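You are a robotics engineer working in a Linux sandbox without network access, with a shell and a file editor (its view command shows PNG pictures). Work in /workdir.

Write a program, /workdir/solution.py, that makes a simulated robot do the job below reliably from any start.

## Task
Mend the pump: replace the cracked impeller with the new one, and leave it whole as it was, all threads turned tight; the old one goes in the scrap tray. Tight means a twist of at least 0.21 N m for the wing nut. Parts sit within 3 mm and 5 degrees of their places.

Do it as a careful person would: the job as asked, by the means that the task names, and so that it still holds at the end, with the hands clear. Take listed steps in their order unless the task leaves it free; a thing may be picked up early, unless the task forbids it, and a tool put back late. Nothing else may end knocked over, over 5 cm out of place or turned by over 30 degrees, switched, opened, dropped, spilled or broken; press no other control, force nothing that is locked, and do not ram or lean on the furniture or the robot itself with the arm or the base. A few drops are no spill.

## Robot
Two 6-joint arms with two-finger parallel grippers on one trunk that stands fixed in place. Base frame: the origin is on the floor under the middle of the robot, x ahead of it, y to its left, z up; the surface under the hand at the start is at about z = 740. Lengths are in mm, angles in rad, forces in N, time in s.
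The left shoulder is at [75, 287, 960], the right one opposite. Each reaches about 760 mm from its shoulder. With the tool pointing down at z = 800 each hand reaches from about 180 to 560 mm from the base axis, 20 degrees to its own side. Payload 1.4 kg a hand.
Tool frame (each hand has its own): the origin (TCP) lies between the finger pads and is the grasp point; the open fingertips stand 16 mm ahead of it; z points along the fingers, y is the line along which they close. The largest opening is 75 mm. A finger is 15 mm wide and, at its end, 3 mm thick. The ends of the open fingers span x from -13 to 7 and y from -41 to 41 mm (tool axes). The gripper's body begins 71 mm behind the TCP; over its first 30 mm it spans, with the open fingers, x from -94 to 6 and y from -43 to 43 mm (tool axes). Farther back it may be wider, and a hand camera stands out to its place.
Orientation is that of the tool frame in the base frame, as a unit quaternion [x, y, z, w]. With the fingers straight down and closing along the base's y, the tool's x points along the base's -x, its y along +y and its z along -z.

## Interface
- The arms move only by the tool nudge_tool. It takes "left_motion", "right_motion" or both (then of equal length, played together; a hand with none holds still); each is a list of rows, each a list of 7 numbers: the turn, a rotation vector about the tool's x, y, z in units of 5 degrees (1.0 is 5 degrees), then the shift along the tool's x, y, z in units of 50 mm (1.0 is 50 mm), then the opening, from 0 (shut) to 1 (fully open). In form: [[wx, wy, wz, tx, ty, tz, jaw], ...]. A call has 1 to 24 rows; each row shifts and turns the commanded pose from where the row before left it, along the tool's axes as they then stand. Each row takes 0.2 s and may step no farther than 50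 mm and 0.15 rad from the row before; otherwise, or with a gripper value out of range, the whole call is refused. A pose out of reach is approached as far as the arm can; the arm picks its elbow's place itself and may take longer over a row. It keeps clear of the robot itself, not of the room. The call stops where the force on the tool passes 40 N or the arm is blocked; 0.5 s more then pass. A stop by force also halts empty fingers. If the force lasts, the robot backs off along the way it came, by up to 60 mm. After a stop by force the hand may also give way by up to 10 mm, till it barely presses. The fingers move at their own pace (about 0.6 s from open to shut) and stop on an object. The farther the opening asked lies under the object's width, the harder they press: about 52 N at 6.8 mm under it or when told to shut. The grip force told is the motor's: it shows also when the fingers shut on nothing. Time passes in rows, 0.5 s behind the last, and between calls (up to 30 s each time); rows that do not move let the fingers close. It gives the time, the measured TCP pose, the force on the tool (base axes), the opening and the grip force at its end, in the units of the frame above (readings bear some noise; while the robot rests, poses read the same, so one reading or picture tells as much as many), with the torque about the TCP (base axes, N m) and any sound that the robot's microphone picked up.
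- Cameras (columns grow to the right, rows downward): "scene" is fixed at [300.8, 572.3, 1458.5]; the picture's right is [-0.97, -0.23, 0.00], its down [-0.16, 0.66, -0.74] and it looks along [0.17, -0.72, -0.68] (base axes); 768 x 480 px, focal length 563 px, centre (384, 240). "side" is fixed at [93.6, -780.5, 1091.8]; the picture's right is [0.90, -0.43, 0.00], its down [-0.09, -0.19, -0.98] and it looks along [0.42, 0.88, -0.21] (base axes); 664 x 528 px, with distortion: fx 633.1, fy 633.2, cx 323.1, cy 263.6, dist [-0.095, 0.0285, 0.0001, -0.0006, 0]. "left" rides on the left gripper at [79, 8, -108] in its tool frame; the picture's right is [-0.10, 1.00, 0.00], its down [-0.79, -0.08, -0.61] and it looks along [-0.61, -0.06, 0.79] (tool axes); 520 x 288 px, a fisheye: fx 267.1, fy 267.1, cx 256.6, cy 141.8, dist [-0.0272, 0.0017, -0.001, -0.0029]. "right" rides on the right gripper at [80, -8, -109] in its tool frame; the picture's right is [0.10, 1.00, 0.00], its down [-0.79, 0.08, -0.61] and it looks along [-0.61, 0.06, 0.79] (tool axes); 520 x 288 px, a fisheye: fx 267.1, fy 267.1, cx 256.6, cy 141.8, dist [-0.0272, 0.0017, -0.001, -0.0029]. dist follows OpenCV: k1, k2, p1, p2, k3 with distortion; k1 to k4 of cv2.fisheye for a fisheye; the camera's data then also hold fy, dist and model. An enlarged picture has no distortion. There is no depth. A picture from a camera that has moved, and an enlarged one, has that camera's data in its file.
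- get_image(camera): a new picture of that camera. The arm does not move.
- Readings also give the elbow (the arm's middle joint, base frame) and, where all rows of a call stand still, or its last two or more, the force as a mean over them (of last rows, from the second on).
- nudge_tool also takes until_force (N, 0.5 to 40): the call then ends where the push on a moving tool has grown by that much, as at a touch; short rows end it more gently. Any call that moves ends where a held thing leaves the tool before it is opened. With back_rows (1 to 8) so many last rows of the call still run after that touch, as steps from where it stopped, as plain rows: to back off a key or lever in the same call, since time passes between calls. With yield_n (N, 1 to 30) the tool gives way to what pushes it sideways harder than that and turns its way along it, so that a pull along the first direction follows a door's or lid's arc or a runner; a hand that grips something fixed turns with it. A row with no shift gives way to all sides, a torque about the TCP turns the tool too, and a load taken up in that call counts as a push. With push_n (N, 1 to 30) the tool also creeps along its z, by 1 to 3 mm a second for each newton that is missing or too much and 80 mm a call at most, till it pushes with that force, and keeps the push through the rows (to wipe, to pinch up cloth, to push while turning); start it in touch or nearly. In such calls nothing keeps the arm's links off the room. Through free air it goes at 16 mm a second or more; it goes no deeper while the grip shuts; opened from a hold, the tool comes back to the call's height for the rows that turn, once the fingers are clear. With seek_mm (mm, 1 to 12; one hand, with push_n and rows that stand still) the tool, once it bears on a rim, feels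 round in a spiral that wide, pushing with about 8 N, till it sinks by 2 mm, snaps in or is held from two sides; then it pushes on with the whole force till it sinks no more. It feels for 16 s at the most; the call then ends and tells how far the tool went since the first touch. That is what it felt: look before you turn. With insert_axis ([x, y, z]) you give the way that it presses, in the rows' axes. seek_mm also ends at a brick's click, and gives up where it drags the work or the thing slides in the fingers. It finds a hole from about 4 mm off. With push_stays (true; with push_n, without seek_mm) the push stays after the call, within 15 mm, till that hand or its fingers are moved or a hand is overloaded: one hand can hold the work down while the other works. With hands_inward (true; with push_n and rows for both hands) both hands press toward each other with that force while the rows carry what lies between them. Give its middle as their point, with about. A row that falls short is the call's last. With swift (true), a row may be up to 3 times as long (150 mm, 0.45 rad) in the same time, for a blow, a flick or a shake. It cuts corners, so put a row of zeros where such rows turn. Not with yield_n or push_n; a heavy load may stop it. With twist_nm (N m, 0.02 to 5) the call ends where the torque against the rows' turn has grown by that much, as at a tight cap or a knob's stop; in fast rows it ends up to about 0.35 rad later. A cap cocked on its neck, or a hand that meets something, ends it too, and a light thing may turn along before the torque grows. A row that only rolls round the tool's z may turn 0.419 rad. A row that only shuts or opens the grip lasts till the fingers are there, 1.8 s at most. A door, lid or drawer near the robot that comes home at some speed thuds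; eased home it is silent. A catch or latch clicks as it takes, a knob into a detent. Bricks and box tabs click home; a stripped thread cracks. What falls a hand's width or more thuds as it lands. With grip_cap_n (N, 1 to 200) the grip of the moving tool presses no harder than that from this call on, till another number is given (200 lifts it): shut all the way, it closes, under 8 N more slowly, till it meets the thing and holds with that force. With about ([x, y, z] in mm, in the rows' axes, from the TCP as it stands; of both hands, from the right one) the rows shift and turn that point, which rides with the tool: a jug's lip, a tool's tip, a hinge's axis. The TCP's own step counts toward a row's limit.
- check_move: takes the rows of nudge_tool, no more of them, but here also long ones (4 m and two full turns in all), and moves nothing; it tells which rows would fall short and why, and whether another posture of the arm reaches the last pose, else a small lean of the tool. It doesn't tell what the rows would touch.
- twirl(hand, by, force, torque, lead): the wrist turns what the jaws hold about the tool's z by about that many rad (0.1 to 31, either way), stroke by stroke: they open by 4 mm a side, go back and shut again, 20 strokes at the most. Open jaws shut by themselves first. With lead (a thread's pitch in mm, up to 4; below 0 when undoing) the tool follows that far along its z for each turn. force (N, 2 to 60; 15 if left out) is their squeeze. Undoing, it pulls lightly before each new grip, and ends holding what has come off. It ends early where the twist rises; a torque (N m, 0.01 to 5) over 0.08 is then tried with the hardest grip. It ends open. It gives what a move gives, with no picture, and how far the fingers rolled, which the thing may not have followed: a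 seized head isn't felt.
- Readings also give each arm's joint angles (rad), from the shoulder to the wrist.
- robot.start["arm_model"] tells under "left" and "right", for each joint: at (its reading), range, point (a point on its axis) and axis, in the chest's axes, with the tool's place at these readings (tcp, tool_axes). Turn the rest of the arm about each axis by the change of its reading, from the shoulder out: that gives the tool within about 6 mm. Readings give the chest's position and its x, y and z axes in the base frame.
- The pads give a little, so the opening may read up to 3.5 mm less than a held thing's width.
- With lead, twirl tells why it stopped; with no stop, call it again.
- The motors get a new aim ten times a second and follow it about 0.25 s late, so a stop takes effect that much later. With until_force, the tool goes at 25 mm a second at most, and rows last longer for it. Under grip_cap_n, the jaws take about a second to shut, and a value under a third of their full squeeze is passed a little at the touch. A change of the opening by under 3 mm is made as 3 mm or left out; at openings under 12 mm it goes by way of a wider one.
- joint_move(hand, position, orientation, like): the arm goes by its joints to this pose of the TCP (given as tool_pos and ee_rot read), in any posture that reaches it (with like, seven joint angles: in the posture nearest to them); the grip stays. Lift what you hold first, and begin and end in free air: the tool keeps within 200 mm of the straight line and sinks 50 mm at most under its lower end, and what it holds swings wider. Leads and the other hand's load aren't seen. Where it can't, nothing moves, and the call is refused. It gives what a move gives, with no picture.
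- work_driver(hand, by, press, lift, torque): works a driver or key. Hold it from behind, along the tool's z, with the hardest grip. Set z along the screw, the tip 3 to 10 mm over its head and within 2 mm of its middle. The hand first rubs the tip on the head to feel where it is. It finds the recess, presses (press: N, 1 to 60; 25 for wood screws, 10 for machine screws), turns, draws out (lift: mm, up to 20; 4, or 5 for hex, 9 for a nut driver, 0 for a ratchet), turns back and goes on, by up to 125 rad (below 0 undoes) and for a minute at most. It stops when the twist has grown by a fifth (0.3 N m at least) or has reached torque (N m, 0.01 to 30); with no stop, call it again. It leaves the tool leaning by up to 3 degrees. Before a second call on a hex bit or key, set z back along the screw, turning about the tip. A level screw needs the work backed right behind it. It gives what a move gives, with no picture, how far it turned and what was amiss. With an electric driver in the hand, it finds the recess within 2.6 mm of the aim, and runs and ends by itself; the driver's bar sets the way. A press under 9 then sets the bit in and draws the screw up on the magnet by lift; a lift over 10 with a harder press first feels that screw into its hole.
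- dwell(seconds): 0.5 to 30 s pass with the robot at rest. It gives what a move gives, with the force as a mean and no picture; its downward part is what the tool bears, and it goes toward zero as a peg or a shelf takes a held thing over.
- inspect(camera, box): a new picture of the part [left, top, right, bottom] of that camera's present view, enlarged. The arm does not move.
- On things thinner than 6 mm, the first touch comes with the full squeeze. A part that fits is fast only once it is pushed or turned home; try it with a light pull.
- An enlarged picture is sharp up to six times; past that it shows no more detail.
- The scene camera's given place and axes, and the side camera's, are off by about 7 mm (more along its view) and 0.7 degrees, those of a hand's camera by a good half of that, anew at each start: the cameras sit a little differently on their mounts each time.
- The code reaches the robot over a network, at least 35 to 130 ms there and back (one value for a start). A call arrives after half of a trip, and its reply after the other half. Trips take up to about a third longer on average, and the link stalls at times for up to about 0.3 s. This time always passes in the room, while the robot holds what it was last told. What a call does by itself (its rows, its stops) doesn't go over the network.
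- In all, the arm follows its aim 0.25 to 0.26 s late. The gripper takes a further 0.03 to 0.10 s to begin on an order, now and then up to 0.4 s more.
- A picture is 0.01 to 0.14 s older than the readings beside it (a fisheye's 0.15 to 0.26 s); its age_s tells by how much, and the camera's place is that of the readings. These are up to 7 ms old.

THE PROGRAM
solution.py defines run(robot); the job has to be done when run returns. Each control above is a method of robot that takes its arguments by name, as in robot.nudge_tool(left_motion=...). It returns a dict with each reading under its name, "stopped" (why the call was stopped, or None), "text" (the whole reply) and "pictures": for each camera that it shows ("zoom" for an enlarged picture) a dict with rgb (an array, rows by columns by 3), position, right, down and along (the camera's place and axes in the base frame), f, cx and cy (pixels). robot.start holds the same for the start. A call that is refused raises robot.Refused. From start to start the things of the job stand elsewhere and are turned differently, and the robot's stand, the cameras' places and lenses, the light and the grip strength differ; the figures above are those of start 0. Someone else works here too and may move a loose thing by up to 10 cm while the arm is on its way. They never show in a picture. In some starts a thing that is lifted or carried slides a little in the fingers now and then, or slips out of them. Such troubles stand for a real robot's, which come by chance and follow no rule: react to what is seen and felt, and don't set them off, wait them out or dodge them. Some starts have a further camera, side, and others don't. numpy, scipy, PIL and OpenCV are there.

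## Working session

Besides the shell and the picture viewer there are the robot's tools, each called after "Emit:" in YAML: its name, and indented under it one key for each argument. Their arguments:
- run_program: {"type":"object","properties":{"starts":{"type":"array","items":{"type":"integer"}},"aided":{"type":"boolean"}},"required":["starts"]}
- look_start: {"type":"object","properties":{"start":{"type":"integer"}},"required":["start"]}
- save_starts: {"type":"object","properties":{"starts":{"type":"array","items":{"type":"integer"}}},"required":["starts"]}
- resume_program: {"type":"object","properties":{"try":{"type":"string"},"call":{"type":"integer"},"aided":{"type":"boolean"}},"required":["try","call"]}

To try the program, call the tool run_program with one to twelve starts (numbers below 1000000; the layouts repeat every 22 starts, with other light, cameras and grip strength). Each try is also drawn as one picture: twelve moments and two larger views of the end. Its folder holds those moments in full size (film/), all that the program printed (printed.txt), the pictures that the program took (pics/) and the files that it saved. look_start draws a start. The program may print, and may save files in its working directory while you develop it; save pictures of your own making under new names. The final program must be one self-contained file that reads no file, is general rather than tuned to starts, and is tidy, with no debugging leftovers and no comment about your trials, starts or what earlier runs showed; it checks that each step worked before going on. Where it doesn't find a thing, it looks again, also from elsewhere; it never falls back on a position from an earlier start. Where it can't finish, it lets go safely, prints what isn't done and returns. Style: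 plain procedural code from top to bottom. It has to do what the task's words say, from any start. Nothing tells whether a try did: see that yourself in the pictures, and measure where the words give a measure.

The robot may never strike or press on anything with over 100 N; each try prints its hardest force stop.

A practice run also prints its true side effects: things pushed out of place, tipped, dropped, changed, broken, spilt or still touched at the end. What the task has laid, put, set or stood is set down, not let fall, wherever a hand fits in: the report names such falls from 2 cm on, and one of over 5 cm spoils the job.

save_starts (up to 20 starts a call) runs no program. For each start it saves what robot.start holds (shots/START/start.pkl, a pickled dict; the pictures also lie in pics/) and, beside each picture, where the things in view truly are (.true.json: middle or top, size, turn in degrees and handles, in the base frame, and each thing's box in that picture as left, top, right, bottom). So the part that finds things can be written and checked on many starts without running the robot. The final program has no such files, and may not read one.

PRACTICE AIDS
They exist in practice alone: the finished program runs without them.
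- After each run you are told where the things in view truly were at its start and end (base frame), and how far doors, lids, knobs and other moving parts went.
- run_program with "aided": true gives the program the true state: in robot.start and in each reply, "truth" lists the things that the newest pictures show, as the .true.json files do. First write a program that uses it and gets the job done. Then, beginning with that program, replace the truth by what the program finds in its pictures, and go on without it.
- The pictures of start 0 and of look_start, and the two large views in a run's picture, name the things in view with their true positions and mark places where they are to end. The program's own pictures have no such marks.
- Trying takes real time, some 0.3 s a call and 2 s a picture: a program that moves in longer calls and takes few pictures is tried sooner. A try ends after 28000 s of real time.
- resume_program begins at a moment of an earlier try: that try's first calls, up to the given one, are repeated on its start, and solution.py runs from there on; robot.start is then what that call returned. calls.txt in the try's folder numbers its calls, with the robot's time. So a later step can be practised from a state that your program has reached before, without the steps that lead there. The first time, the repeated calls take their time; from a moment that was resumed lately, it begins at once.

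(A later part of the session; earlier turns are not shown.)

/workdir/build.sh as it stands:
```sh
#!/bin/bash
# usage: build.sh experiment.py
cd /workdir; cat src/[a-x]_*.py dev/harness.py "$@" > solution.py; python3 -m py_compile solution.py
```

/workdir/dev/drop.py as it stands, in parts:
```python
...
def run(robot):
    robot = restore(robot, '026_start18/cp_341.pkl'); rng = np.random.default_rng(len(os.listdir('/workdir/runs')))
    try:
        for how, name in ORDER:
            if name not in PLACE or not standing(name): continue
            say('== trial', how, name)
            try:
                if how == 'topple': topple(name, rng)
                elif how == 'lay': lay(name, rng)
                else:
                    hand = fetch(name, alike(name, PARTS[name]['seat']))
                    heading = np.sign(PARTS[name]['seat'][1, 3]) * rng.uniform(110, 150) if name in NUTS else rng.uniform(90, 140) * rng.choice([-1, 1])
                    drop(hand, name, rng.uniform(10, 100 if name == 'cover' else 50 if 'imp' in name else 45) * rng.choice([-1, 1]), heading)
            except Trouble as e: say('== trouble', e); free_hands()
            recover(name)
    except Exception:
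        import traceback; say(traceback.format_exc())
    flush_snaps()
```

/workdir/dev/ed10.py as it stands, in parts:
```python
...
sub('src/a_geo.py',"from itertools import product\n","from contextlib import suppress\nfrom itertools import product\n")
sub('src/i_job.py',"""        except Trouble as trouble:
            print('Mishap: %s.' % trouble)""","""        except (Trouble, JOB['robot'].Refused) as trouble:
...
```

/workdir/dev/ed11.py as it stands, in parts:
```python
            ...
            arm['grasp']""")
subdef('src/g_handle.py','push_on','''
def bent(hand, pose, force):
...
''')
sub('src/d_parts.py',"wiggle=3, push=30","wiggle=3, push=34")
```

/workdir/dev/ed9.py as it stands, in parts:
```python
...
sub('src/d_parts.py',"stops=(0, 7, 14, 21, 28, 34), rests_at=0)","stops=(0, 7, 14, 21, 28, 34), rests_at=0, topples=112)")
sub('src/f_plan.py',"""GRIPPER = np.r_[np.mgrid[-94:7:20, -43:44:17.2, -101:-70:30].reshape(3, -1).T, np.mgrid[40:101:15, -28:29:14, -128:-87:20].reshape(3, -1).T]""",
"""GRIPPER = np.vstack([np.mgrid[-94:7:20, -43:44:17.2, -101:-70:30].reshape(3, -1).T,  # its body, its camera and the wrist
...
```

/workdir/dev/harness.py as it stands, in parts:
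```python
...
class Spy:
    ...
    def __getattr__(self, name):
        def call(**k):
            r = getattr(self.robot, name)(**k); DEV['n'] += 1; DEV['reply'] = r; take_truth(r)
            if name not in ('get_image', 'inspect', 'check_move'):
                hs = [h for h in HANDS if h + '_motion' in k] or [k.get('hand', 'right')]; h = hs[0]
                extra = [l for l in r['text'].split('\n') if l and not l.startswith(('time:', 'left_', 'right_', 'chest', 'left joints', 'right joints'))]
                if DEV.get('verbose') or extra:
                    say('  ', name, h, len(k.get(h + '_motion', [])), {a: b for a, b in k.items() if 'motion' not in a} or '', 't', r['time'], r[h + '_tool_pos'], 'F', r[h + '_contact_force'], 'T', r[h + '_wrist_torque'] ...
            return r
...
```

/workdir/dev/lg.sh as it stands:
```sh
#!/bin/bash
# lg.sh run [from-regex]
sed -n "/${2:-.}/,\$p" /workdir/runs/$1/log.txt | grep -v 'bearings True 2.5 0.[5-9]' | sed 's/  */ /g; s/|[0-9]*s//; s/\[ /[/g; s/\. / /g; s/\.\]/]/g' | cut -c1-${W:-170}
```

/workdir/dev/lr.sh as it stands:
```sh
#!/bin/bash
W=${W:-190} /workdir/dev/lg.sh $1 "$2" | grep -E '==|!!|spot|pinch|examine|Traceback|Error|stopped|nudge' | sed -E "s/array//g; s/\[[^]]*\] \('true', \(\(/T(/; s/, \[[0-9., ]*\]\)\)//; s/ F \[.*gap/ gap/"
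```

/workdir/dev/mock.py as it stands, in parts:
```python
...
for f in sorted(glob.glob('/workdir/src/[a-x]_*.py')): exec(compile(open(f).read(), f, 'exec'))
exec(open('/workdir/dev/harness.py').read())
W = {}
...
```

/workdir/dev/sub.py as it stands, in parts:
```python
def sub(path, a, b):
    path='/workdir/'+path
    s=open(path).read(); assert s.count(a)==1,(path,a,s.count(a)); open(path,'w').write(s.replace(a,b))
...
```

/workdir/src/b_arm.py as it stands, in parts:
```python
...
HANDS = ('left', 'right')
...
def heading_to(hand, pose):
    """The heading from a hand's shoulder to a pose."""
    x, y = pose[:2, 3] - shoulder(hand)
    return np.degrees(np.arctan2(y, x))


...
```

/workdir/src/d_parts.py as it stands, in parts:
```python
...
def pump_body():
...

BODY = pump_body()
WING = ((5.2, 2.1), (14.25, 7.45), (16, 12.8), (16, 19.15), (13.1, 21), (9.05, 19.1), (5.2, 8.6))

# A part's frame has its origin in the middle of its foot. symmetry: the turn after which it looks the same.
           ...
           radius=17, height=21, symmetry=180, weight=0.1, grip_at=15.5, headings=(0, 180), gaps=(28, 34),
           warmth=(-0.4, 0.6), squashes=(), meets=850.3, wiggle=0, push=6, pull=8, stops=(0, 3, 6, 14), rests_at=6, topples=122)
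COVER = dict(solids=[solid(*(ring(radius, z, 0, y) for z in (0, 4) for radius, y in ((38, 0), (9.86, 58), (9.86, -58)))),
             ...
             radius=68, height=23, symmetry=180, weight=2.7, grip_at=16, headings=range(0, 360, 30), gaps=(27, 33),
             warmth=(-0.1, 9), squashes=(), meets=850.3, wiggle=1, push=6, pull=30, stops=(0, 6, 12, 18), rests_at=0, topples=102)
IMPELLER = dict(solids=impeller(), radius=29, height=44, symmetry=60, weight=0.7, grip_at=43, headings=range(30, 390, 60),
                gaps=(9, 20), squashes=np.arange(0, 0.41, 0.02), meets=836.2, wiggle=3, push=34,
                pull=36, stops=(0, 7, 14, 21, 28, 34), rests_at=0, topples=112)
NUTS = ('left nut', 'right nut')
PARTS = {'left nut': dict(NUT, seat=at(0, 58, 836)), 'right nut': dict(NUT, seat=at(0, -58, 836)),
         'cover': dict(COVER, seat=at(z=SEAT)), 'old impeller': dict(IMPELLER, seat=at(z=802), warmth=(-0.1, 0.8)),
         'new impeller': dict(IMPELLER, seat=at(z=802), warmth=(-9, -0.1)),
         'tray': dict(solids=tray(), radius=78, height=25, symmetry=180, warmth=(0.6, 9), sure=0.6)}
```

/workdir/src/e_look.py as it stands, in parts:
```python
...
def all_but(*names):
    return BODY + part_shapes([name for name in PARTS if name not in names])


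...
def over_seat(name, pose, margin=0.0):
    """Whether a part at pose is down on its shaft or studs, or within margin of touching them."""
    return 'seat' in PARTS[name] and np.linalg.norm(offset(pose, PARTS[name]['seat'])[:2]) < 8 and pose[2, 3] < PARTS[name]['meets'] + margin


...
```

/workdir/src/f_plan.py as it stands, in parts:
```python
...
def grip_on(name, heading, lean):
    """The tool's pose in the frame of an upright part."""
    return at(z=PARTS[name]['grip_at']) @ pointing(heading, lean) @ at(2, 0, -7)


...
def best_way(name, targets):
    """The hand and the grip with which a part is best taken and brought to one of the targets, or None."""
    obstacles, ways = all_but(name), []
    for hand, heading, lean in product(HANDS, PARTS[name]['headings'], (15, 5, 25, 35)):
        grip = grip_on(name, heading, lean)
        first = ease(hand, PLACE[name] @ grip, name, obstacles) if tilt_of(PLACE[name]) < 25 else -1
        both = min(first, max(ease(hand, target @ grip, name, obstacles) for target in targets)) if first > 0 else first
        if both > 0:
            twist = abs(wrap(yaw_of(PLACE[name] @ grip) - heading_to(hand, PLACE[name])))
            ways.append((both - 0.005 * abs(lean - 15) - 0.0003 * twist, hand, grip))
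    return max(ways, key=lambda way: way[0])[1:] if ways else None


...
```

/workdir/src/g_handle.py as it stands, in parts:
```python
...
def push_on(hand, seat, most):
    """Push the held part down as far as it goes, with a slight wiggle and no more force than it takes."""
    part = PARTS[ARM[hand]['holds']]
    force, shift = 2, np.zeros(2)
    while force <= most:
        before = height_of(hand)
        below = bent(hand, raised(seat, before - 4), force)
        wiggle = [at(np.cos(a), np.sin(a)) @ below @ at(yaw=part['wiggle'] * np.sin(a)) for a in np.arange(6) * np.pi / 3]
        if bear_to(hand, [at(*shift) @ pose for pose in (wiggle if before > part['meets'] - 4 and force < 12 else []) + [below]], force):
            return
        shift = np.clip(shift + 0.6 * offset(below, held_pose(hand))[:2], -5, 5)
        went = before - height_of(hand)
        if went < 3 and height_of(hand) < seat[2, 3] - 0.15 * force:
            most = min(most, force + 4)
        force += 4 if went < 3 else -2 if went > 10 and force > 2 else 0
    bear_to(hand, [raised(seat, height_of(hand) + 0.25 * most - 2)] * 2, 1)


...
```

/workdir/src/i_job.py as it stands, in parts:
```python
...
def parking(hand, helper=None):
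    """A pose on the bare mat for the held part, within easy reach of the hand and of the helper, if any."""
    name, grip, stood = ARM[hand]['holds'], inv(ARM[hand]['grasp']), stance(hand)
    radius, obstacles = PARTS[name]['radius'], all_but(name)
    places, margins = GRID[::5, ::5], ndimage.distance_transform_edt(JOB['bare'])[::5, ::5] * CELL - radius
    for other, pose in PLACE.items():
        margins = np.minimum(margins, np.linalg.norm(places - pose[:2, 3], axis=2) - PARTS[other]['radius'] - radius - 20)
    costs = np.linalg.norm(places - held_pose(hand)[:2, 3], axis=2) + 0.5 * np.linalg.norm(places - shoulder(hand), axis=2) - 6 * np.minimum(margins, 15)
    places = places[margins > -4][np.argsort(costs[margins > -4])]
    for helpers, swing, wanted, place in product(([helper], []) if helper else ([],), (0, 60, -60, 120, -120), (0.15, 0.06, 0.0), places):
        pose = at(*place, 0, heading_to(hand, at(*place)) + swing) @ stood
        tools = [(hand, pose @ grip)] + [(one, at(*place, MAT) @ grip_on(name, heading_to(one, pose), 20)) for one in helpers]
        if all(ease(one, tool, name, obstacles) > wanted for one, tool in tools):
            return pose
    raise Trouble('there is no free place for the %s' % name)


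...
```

```bash
cd /workdir; cp bak/src_034/g_handle.py src/g_handle.py; cd dev; cat > ed12.py <<'EOF'
from sub import *
sub('src/g_handle.py',"most = min(most, force + 4)","most = min(most, force + 4 * (force < 26))")
sub('src/f_plan.py',"""    obstacles, ways = all_but(name), []
    for hand, heading, lean in product(HANDS, PARTS[name]['headings'], (15, 5, 25, 35)):""","""    obstacles, ways = all_but(name), []
    leans = PARTS[name]['fitting_leans'] if over_seat(name, targets[0]) else LEANS
    for hand, heading, lean in product(HANDS, PARTS[name]['headings'], leans):""")
sub('src/i_job.py',"grip_on(name, heading_to(one, pose), 20))","grip_on(name, heading_to(one, pose), 15))")
sub('src/d_parts.py',"topples=122)","topples=122, fitting_leans=LEANS)")
sub('src/d_parts.py',"topples=102)","topples=102, fitting_leans=LEANS)")
sub('src/d_parts.py',"topples=112)","topples=112, fitting_leans=(15, 9))")
sub('src/d_parts.py',"BODY = pump_body()\n","BODY = pump_body()\nLEANS = (15, 5, 25, 35)  # of the tool; at about 15 degrees a push passes through the wrist and does not cock the part\n")
sub('dev/harness.py',"'left joints', 'right joints'))]","'left joints', 'right joints', 'stops so far'))]")
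EOF
python3 ed12.py; (timeout 550 python3 mock.py 0 1 2 3 4 5 6 7 8 9 10 2>&1 | cut -c1-230 > /tmp/m1.txt) & (timeout 550 python3 mock.py 11 12 13 14 15 16 17 18 19 20 21 2>&1 | cut -c1-230 > /tmp/m2.txt); wait; cat /tmp/m1.txt /tmp/m2.txt
```

```text
0 [455. -50.] calls 477 t 784 cpu 7 room 0.14 bad None []
     | [-60. 135. | [ -90. -120. | cover right/15.0 | [ -90. -285. | old impeller right/15.0 | new impeller None None/None | new impeller left/15.0 | ('right',) [-135. 180. | new impeller right/15.0 | cover right/15.0 | left nut l
1 [405.  50.] calls 466 t 761 cpu 6 room 0.14 bad None []
     | [-90. 120. | [ -60. -135. | cover left/15.0 | [ 30. 285. | old impeller right/15.0 | new impeller left/15.0 | cover left/15.0 | left nut left/15.0 | right nut right/15.0
2 [ 455. -100.] calls 472 t 761 cpu 7 room 0.12 bad None []
     | [-105. 60. | [-105. -75. | cover right/15.0 | [ -90. -180. | old impeller right/15.0 | new impeller None None/None | new impeller left/15.0 | ('right',) [-45. 150. | new impeller right/15.0 | cover right/15.0 | left nut rig
3 [ 405. -100.] calls 454 t 739 cpu 6 room 0.11 bad None []
     | [-105. 60. | [-105. -75. | cover right/15.0 | [ -90. -180. | old impeller right/15.0 | new impeller right/15.0 | cover right/15.0 | left nut left/15.0 | right nut right/15.0
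4 [ 405. -100.] calls 469 t 757 cpu 6 room 0.17 bad None []
     | [-105. 60. | [-105. -75. | cover right/15.0 | [ -90. -180. | old impeller right/15.0 | new impeller right/15.0 | cover right/15.0 | left nut left/15.0 | right nut right/15.0
5 [405. -50.] calls 469 t 765 cpu 7 room 0.14 bad None []
     | [-75. 135. | [ -90. -120. | cover right/15.0 | [ -90. -285. | old impeller right/15.0 | new impeller left/15.0 | cover right/15.0 | left nut left/15.0 | right nut right/15.0
6 [405. -50.] calls 469 t 765 cpu 7 room 0.15 bad None []
     | [-75. 135. | [ -90. -120. | cover right/15.0 | [ -90. -285. | old impeller right/15.0 | new impeller left/15.0 | cover right/15.0 | left nut left/15.0 | right nut right/15.0
7 [405. -50.] calls 469 t 766 cpu 7 room 0.14 bad None []
     | [-60. 135. | [ -90. -120. | cover right/15.0 | [ -90. -285. | old impeller right/15.0 | new impeller left/15.0 | cover right/15.0 | left nut left/15.0 | right nut right/15.0
8 [405.  50.] calls 466 t 761 cpu 6 room 0.12 bad None []
     | [-90. 120. | [ -60. -135. | cover left/15.0 | [ 45. 285. | old impeller right/15.0 | new impeller left/15.0 | cover left/15.0 | left nut left/15.0 | right nut right/15.0
9 [455.   0.] calls 464 t 762 cpu 6 room 0.15 bad None []
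     | [-90. 120. | [ -90. -120. | cover left/15.0 | [ 0. 270. | old impeller right/15.0 | new impeller left/15.0 | cover left/15.0 | left nut left/15.0 | right nut right/15.0
10 [ 405. -100.] calls 454 t 738 cpu 6 room 0.11 bad None []
     | [-105. 60. | [-105. -75. | cover right/15.0 | [ -90. -180. | old impeller right/15.0 | new impeller right/15.0 | cover right/15.0 | left nut left/15.0 | right nut right/15.0
11 [455.   0.] calls 464 t 761 cpu 6 room 0.15 bad None []
     | [-105. 90. | [ -90. -120. | cover right/15.0 | [ -90. -285. | old impeller right/15.0 | new impeller left/15.0 | cover right/15.0 | left nut left/15.0 | right nut right/15.0
12 [455. -50.] calls 477 t 783 cpu 8 room 0.14 bad None []
     | [-60. 135. | [ -90. -120. | cover right/15.0 | [ -90. -285. | old impeller right/15.0 | new impeller None None/None | new impeller left/15.0 | ('right',) [-135. 180. | new impeller right/15.0 | cover right/15.0 | left nut l
13 [405.  50.] calls 470 t 767 cpu 7 room 0.13 bad None []
     | [-105. 90. | [ -60. -135. | cover left/15.0 | [ 15. 270. | old impeller right/15.0 | new impeller left/15.0 | cover left/15.0 | left nut left/15.0 | right nut right/15.0
14 [505. 100.] calls 458 t 744 cpu 6 room 0.05 bad None []
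     | [-105. 75. | [-105. -60. | cover left/15.0 | [ -90. -165. | old impeller right/35.0 | new impeller left/15.0 | cover left/25.0 | left nut left/15.0 | right nut left/25.0
15 [ 455. -100.] calls 455 t 728 cpu 6 room 0.17 bad None []
     | [-105. 60. | [-105. -75. | cover right/15.0 | [ -90. -180. | old impeller right/15.0 | new impeller right/15.0 | cover right/15.0 | left nut right/15.0 | right nut right/15.0
16 [405. -50.] calls 469 t 766 cpu 7 room 0.15 bad None []
     | [-75. 135. | [ -90. -120. | cover right/15.0 | [ -90. -285. | old impeller right/15.0 | new impeller left/15.0 | cover right/15.0 | left nut left/15.0 | right nut right/15.0
17 [455.   0.] calls 464 t 762 cpu 7 room 0.16 bad None []
     | [-90. 120. | [ -90. -120. | cover right/15.0 | [ -90. -285. | old impeller right/15.0 | new impeller left/15.0 | cover right/15.0 | left nut left/15.0 | right nut right/15.0
18 [455.   0.] calls 464 t 762 cpu 7 room 0.14 bad None []
     | [-90. 120. | [ -90. -120. | cover right/15.0 | [ -90. -285. | old impeller right/15.0 | new impeller left/15.0 | cover right/15.0 | left nut left/15.0 | right nut right/15.0
19 [405.  50.] calls 466 t 760 cpu 6 room 0.14 bad None []
     | [-90. 120. | [ -60. -135. | cover left/15.0 | [ 60. 165. | old impeller right/15.0 | new impeller left/15.0 | cover left/15.0 | left nut left/15.0 | right nut right/15.0
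20 [455.   0.] calls 464 t 762 cpu 6 room 0.14 bad None []
     | [-90. 120. | [ -90. -120. | cover right/15.0 | [ -90. -285. | old impeller right/15.0 | new impeller left/15.0 | cover right/15.0 | left nut left/15.0 | right nut right/15.0
21 [ 455. -100.] calls 471 t 762 cpu 7 room 0.08 bad None []
     | [-105. 60. | [-105. -75. | cover right/15.0 | [ -90. -180. | old impeller right/15.0 | new impeller None None/None | new impeller left/15.0 | ('right',) [-120. 135. | new impeller right/15.0 | cover right/15.0 | left nut ri
```

```bash
cd /workdir; ls runs/034_start110/cp*; sed -i "s#robot = restore(robot, '026_start18/cp_341.pkl')#robot = restore(robot, CP)#; s#        for how, name in ORDER:#        for name in FIRST: put_aside(name)\n        for how, name in ORDER:#" dev/drop.py; grep "done take_off cover" runs/034_start110/log.txt
```

```text
runs/034_start110/cp_151.pkl
runs/034_start110/cp_282.pkl
runs/034_start110/cp_306.pkl
runs/034_start110/cp_343.pkl
runs/034_start110/cp_388.pkl
runs/034_start110/cp_419.pkl
runs/034_start110/cp_588.pkl
runs/034_start110/cp_724.pkl
runs/034_start110/cp_s44.pkl
#306|592s == done take_off cover t None
```

```bash
cd /workdir; cat > dev/o1.py <<'EOF'
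CP='034_start110/cp_306.pkl'; FIRST=['old impeller']
ORDER = [('lay','old impeller'),('drop','right nut'),('drop','old impeller'),('drop','left nut'),('topple','old impeller'),('lay','left nut'),('drop','right nut'),('drop','old impeller'),('lay','right nut'),('drop','left nut')]
EOF
./build.sh dev/common_x.py dev/drop.py dev/o1.py
```

```text
(no output)
```

Emit:
resume_program:
  try: "034_start110"
  call: 306
  aided: true

```text
start 110: the program ran to its end; ended at 1156 s after 314 calls; force stops 0; side effects: seapump worn was dropped, not set down; picture: runs/036_start110/film.png
truly, at the start (base frame, mm): new impeller middle [436.0, 197.0, 774.0], turned -101.0 degrees; pump cover middle [455.0, -50.0, 843.0], turned -90.0 degrees; wing nut middle [455.0, 8.0, 846.0], turned -90.0 degrees; wing nut middle [455.0, -108.0, 846.0], turned -90.0 degrees; scrap tray top [525.0, -280.0, 756.0], turned -90.0 degrees; pump body middle [455.0, -50.0, 801.0], turned -90.0 degrees; pump work board middle [455.0, -50.0, 750.0], turned -90.0 degrees; scrap tray middle [525.0, -280.0, 764.0], turned -90.0 degrees
truly, at the end (base frame, mm): new impeller middle [436.0, 197.0, 774.0], turned -101.0 degrees; pump cover middle [367.0, -332.0, 763.0], turned -129.0 degrees; wing nut middle [442.0, 43.0, 762.0], turned -17.0 degrees; wing nut middle [470.0, -125.0, 768.0], turned 97.0 degrees; cracked impeller middle [404.0, 7.0, 784.0], turned -140.0 degrees; scrap tray top [525.0, -280.0, 756.0], turned -90.0 degrees; pump body middle [455.0, -50.0, 801.0], turned -90.0 degrees; pump work board middle [455.0, -50.0, 750.0], turned -90.0 degrees; scrap tray middle [525.0, -280.0, 764.0], turned -90.0 degrees
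```

```bash
cd /workdir; W=175 dev/lr.sh 036_start110 | grep -v -E "spot .* True|examine True" | head -120
```

```text
#316 pinch old impeller [-3.6 -1.9 851.5] yaw 30.0 tilt 15.2 gap 16.6 51.9
#339 == trial lay old impeller
#349 pinch old impeller [-126.8 -26.8 800.1] yaw -23.6 tilt 38.1 gap 11.0 51.9
#365 == comb old impeller [-94.3 -73.2 777.4] yaw -37.2 tilt 89.4 ('true', (([-111., -58., 777]), 53.0, 90
#365 == rescue old impeller left [3.8 -0.4 46.2] yaw -6.0 tilt 48.0 [-131.3 -45.6 780.8] yaw -37.1 tilt 42.9
#381 pinch old impeller [-133.5 -46.7 784.2] yaw -36.6 tilt 42.7 gap 12.1 52.1
#394 == recovered old impeller [-123.7 342.2 754.6] yaw 59.7 tilt 0.1 ('true', (([-119., 337., 774]), -151.0, 0
#394 == trial drop right nut
#406 pinch right nut [-80.3 -123.2 773.9] yaw 19.3 tilt 15.5 gap 30.8 52.0
#409 nudge_tool right 5 t 618.3 [471.8, -87.6, 895.2] gap 52.7 0.2 ['heard: thud']
#414 == comb right nut [9.4 -75.8 772.4] yaw 7.1 tilt 62.3 ('true', (([15., -75., 768]), 97.0, 118
#414 == rescue right nut None None None
#414 == trouble the right nut is out of reach
#414 == trial drop old impeller
#426 pinch old impeller [-124.7 343.5 803 ] yaw -30.7 tilt 14.9 gap 11.0 51.1
#449 pinch old impeller [-134.2 176.7 800.8] yaw 85.3 tilt 15.0 gap 11.0 52.2
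#458 == comb old impeller [-7.6 15.4 833.7] yaw -60.7 tilt 8.5 ('true', (([-8., 13., 854]), -151.0, 9
#468 pinch old impeller [-12.3 7.5 881.1] yaw 29.4 tilt 23.5 gap 11.0 52.4
#479 == recovered old impeller [-119.7 -89.3 753.3] yaw -62.3 tilt 0.1 ('true', (([-119., -87., 774]), -152.0, 0
#479 == trial drop left nut
#489 pinch left nut [-110 54.1 774.2] yaw 45.5 tilt 14.7 gap 30.8 51.3
#492 nudge_tool right 5 t 764.8 [451.7, 2.5, 883.4] gap 52.7 0.1 ['heard: thud']
#497 == comb left nut [-13 94.5 752 ] yaw 74.0 tilt 0.0 ('true', (([-13., 93., 762]), -17.0, 0
#497 == recovered left nut [-13 94.5 752 ] yaw 74.0 tilt 0.0 ('true', (([-13., 93., 762]), -17.0, 0
#497 == trial topple old impeller
#506 == comb old impeller [-118.6 -79.3 752 ] yaw 16.2 tilt 0.0 ('true', (([-117., -78., 774]), -134.0, 0
#506 == recovered old impeller [-118.6 -79.3 752 ] yaw 16.2 tilt 0.0 ('true', (([-117., -78., 774]), -134.0, 0
#506 == trial lay left nut
#508 !! travel a pose is out of the left hand's reach
#508 == trouble a pose is out of the left hand's reach
#508 == free hands
#512 == comb left nut [-17.3 97.1 759.3] yaw 72.8 tilt 0.0 ('true', (([-13., 93., 762]), -17.0, 0
#512 == recovered left nut [-17.3 97.1 759.3] yaw 72.8 tilt 0.0 ('true', (([-13., 93., 762]), -17.0, 0
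#512 == trial drop old impeller
#524 pinch old impeller [-119.5 -82.9 801.8] yaw 46.2 tilt 15.0 gap 11.0 51.9
#537 == comb old impeller [-54.8 63.1 777.7] yaw -42.3 tilt 41.4 ('true', (([-51., 58., 784]), -132.0, 139
#537 == rescue old impeller right [-1 -0.1 50.2] yaw -174.0 tilt 24.0 [-30.7 41.4 816 ] yaw 142.2 tilt 17.6
#541 spot old impeller False 1 0.35 [-57 60.7 777.7] yaw -40.5 tilt 39.4 T([-51., 58., 784]), -132.0, 139
#541 !! reach_for the old impeller is not where it was
#541 == trouble the old impeller is not where it was
#541 == free hands
#553 == comb old impeller [-54.7 62.1 777.6] yaw -170.0 tilt 41.2 ('true', (([-51., 58., 784]), -132.0, 139
#553 == rescue old impeller right [0.6 -0.8 50.2] yaw -54.0 tilt 24.0 [-30.8 40.4 816.1] yaw 142.1 tilt 17.4
#568 !! pinch the fingers did not close on the old impeller
#568 == trouble the fingers did not close on the old impeller
#568 == free hands
#580 == comb old impeller False False
#591 == comb old impeller [-56.1 60.5 777.8] yaw -46.4 tilt 41.4 ('true', (([-51., 58., 784]), -137.0, 139
#591 == rescue old impeller right [-1 -0.1 47.2] yaw -174.0 tilt 24.0 [-34.8 38.6 813.9] yaw 138.1 tilt 17.6
#606 !! pinch the fingers did not close on the old impeller
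#606 == trouble the fingers did not close on the old impeller
#606 == trial drop left nut
#613 spot left nut False 1 0.32 [-10.9 99.4 758 ] yaw 74.5 tilt 0.1 T([-13., 93., 762]), -17.0, 0
#613 !! reach_for the left nut is not where it was
#613 == trouble the left nut is not where it was
#613 == free hands
#620 == comb left nut [-12.7 94 752 ] yaw -106.9 tilt 0.0 ('true', (([-13., 93., 762]), -17.0, 0
#620 == recovered left nut [-12.7 94 752 ] yaw -106.9 tilt 0.0 ('true', (([-13., 93., 762]), -17.0, 0
```

```bash
cd /workdir; for f in $(grep -l "slipped" runs/0[12][0-9]_*/log.txt runs/034*/log.txt); do echo "== $f"; grep -E -B4 -A16 "PRINT.*slipped" $f | grep -E "nudge|pinch|PRINT|comb|recognise r [126]|spot|way " | sed 's/  */ /g; s/|[0-9]*s//; s/array//g' | cut -c1-215 | head -14; done
```

```text
== runs/025_start15/log.txt
#314 nudge_tool right 14 t 429.9 [488.7, -187.4, 916.9] F [-1.0, -0.4, -0.8] T [0.04, -0.11, -0.04] gap 0.0 39.7 ['stopped in row 6 (right hand): the held thing left the tool; the commanded pose is now the measured 
#314 == PRINT the old impeller slipped out of the fingers; trying again
== runs/026_start7/log.txt
#279 nudge_tool right 6 t 357.7 [318.2, -320.0, 833.1] F [0.2, 0.2, 2.3] T [-0.04, 0.07, -0.03] gap 0.0 44.6 ['heard: thud', 'stopped in row 3 (right hand): the held thing left the tool; the commanded pose is now th
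#279 == PRINT Mishap: the cover slipped out of the fingers.
#287 recognise r 68 [ -91. -275.] 0.69 [ -88.6 -274.5 753.3] yaw 145.4 tilt 0.5
#287 way old impeller right [-3.2 -1.9 49.2] yaw 30.0 tilt 15.0
#291 spot old impeller True 1 0.8 [ -0.1 -0.1 802.2] yaw 0.1 tilt 0.0 [-0.1 -0.1 0.2 0. -0. 0.1] ('true', (([ 0., 0., 824.]), -90.0, 0, [802.0, 846.0]))
#294 spot old impeller True 1 0.84 [ -0.3 -0.1 802.3] yaw -0.0 tilt 0.1 [-0.1 -0. 0.2 0. -0. -0.1] ('true', (([ 0., 0., 824.]), -90.0, 0, [802.0, 846.0]))
#297 pinch old impeller [ -2.3 -1.9 852.7] yaw 30.0 tilt 15.4 F [-0.29 0.51 0.1 ] T [-0.05 -0.01 -0.01] gap 16.2 58.4
== runs/026_start9/log.txt
#406 pinch cover [ -5.1 270.3 776.5] yaw -4.8 tilt 14.7 F [1.11 0.49 0.1 ] T [-0.18 0.03 0.05] gap 30.4 52.0
#407 nudge_tool left 19 t 530.5 [458.9, 269.6, 848.8] F [1.0, -0.9, -2.3] T [0.05, -0.02, 0.05] gap 0.0 35.1 ['stopped in row 5 (left hand): the held thing left the tool; the commanded pose is now the measured one']
#407 == PRINT Mishap: the cover slipped out of the fingers.
#415 recognise r 68 [ -9. 271.] 0.7 [ -4.8 269.9 751. ] yaw 22.6 tilt 0.6
#415 way cover left [-3.2 1.9 22.2] yaw -30.0 tilt 15.0
#419 spot cover True 1 0.69 [ -6.2 271.4 752.8] yaw 22.7 tilt 0.1 [-1.4 1.5 1.8 0.5 0. 0. ] ('true', (([ -6., 268., 763.]), -67.0, 0, [752.0, 775.0]))
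#422 spot cover True 1 0.68 [ -6.2 269.9 753.8] yaw 22.8 tilt 0.2 [-0. -1.5 1. 0.3 0.1 0.1] ('true', (([ -6., 268., 763.]), -67.0, 0, [752.0, 775.0]))
#427 pinch cover [ -8.3 270.5 776.2] yaw -7.1 tilt 15.2 F [-0.69 1.01 -0.1 ] T [-0.13 -0.06 -0.03] gap 30.4 51.9
== runs/034_start112/log.txt
#352 nudge_tool right 5 {'grip_cap_n': 6} t 445.9 [448.6, -101.7, 907.3] F [1.2, 0.5, -0.3] T [0.01, -0.01, -0.01] gap 0.0 3.5 ['stopped in row 3 (right hand): the held thing left the tool; the commanded pose is now
#352 == PRINT Mishap: the new impeller slipped out of the fingers.
#358 == comb new impeller [ -2.9 -1.1 835.5] yaw 179.7 tilt 7.7 ('true', (([ -5., -4., 857.]), -151.0, 8, [831.0, 883.0]))
#360 recognise r 29 [0. 0.] 0.41 [ -3.1 -2.4 831.3] yaw -0.8 tilt 1.0
#360 way new impeller right [ 3.2 1.9 49.2] yaw -150.0 tilt 15.0
#364 spot new impeller True 1 0.74 [ -2.5 -1.9 835. ] yaw 179.5 tilt 7.9 [ 0.5 -0.8 -0.5 0. -0.2 -0.2] ('true', (([ -5., -4., 857.]), -151.0, 8, [831.0, 883.0]))
#411 pinch cover [ -92.2 -181.1 775. ] yaw 1.7 tilt 14.6 F [-0.87 1.03 -0.3 ] T [-0.01 -0.06 0.02] gap 30.2 53.7
#412 nudge_tool right 17 t 529.1 [369.1, -277.7, 850.3] F [0.1, 0.1, 1.1] T [0.02, -0.02, -0.02] gap 0.0 41.3 ['stopped in row 5 (right hand): the held thing left the tool; the commanded pose is now the measured one
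#412 == PRINT Mishap: the cover slipped out of the fingers.
#420 == comb cover [ -88.9 -178.9 752. ] yaw 154.9 tilt 0.0 ('true', (([ -88., -178., 763.]), -115.0, 0, [752.0, 775.0]))
#420 way cover right [ 3.2 1.9 22.2] yaw -150.0 tilt 15.0
#424 spot cover True 1 0.75 [ -88.1 -180.9 752. ] yaw 154.7 tilt 0.1 [ 0.8 -2.1 0. -0. 0.1 -0.2] ('true', (([ -88., -178., 763.]), -115.0, 0, [752.0, 775.0]))
#427 spot cover True 1 0.67 [ -89.1 -180.9 751.9] yaw 154.6 tilt 0.3 [-1. 0.1 -0.1 0. 0.2 -0.2] ('true', (([ -88., -178., 763.]), -115.0, 0, [752.0, 775.0]))
#430 pinch cover [ -92.3 -179.9 775.6] yaw 4.3 tilt 14.8 F [-0.59 0.22 0.2 ] T [ 0.07 0.04 -0.03] gap 30.2 54.1
```

```bash
cd /workdir; ls; wc -l src/*.py; cat build.sh
```

```text
__pycache__
bak
build.sh
dev
pics
runs
shots
solution.py
src
start0
v
   74 src/a_geo.py
  248 src/b_arm.py
  263 src/c_vis.py
   78 src/d_parts.py
  164 src/e_look.py
  136 src/f_plan.py
  142 src/g_handle.py
  237 src/h_find.py
  297 src/i_job.py
 1639 total
#!/bin/bash
# usage: build.sh experiment.py
cd /workdir; cat src/[a-x]_*.py dev/harness.py "$@" > solution.py; python3 -m py_compile solution.py
```

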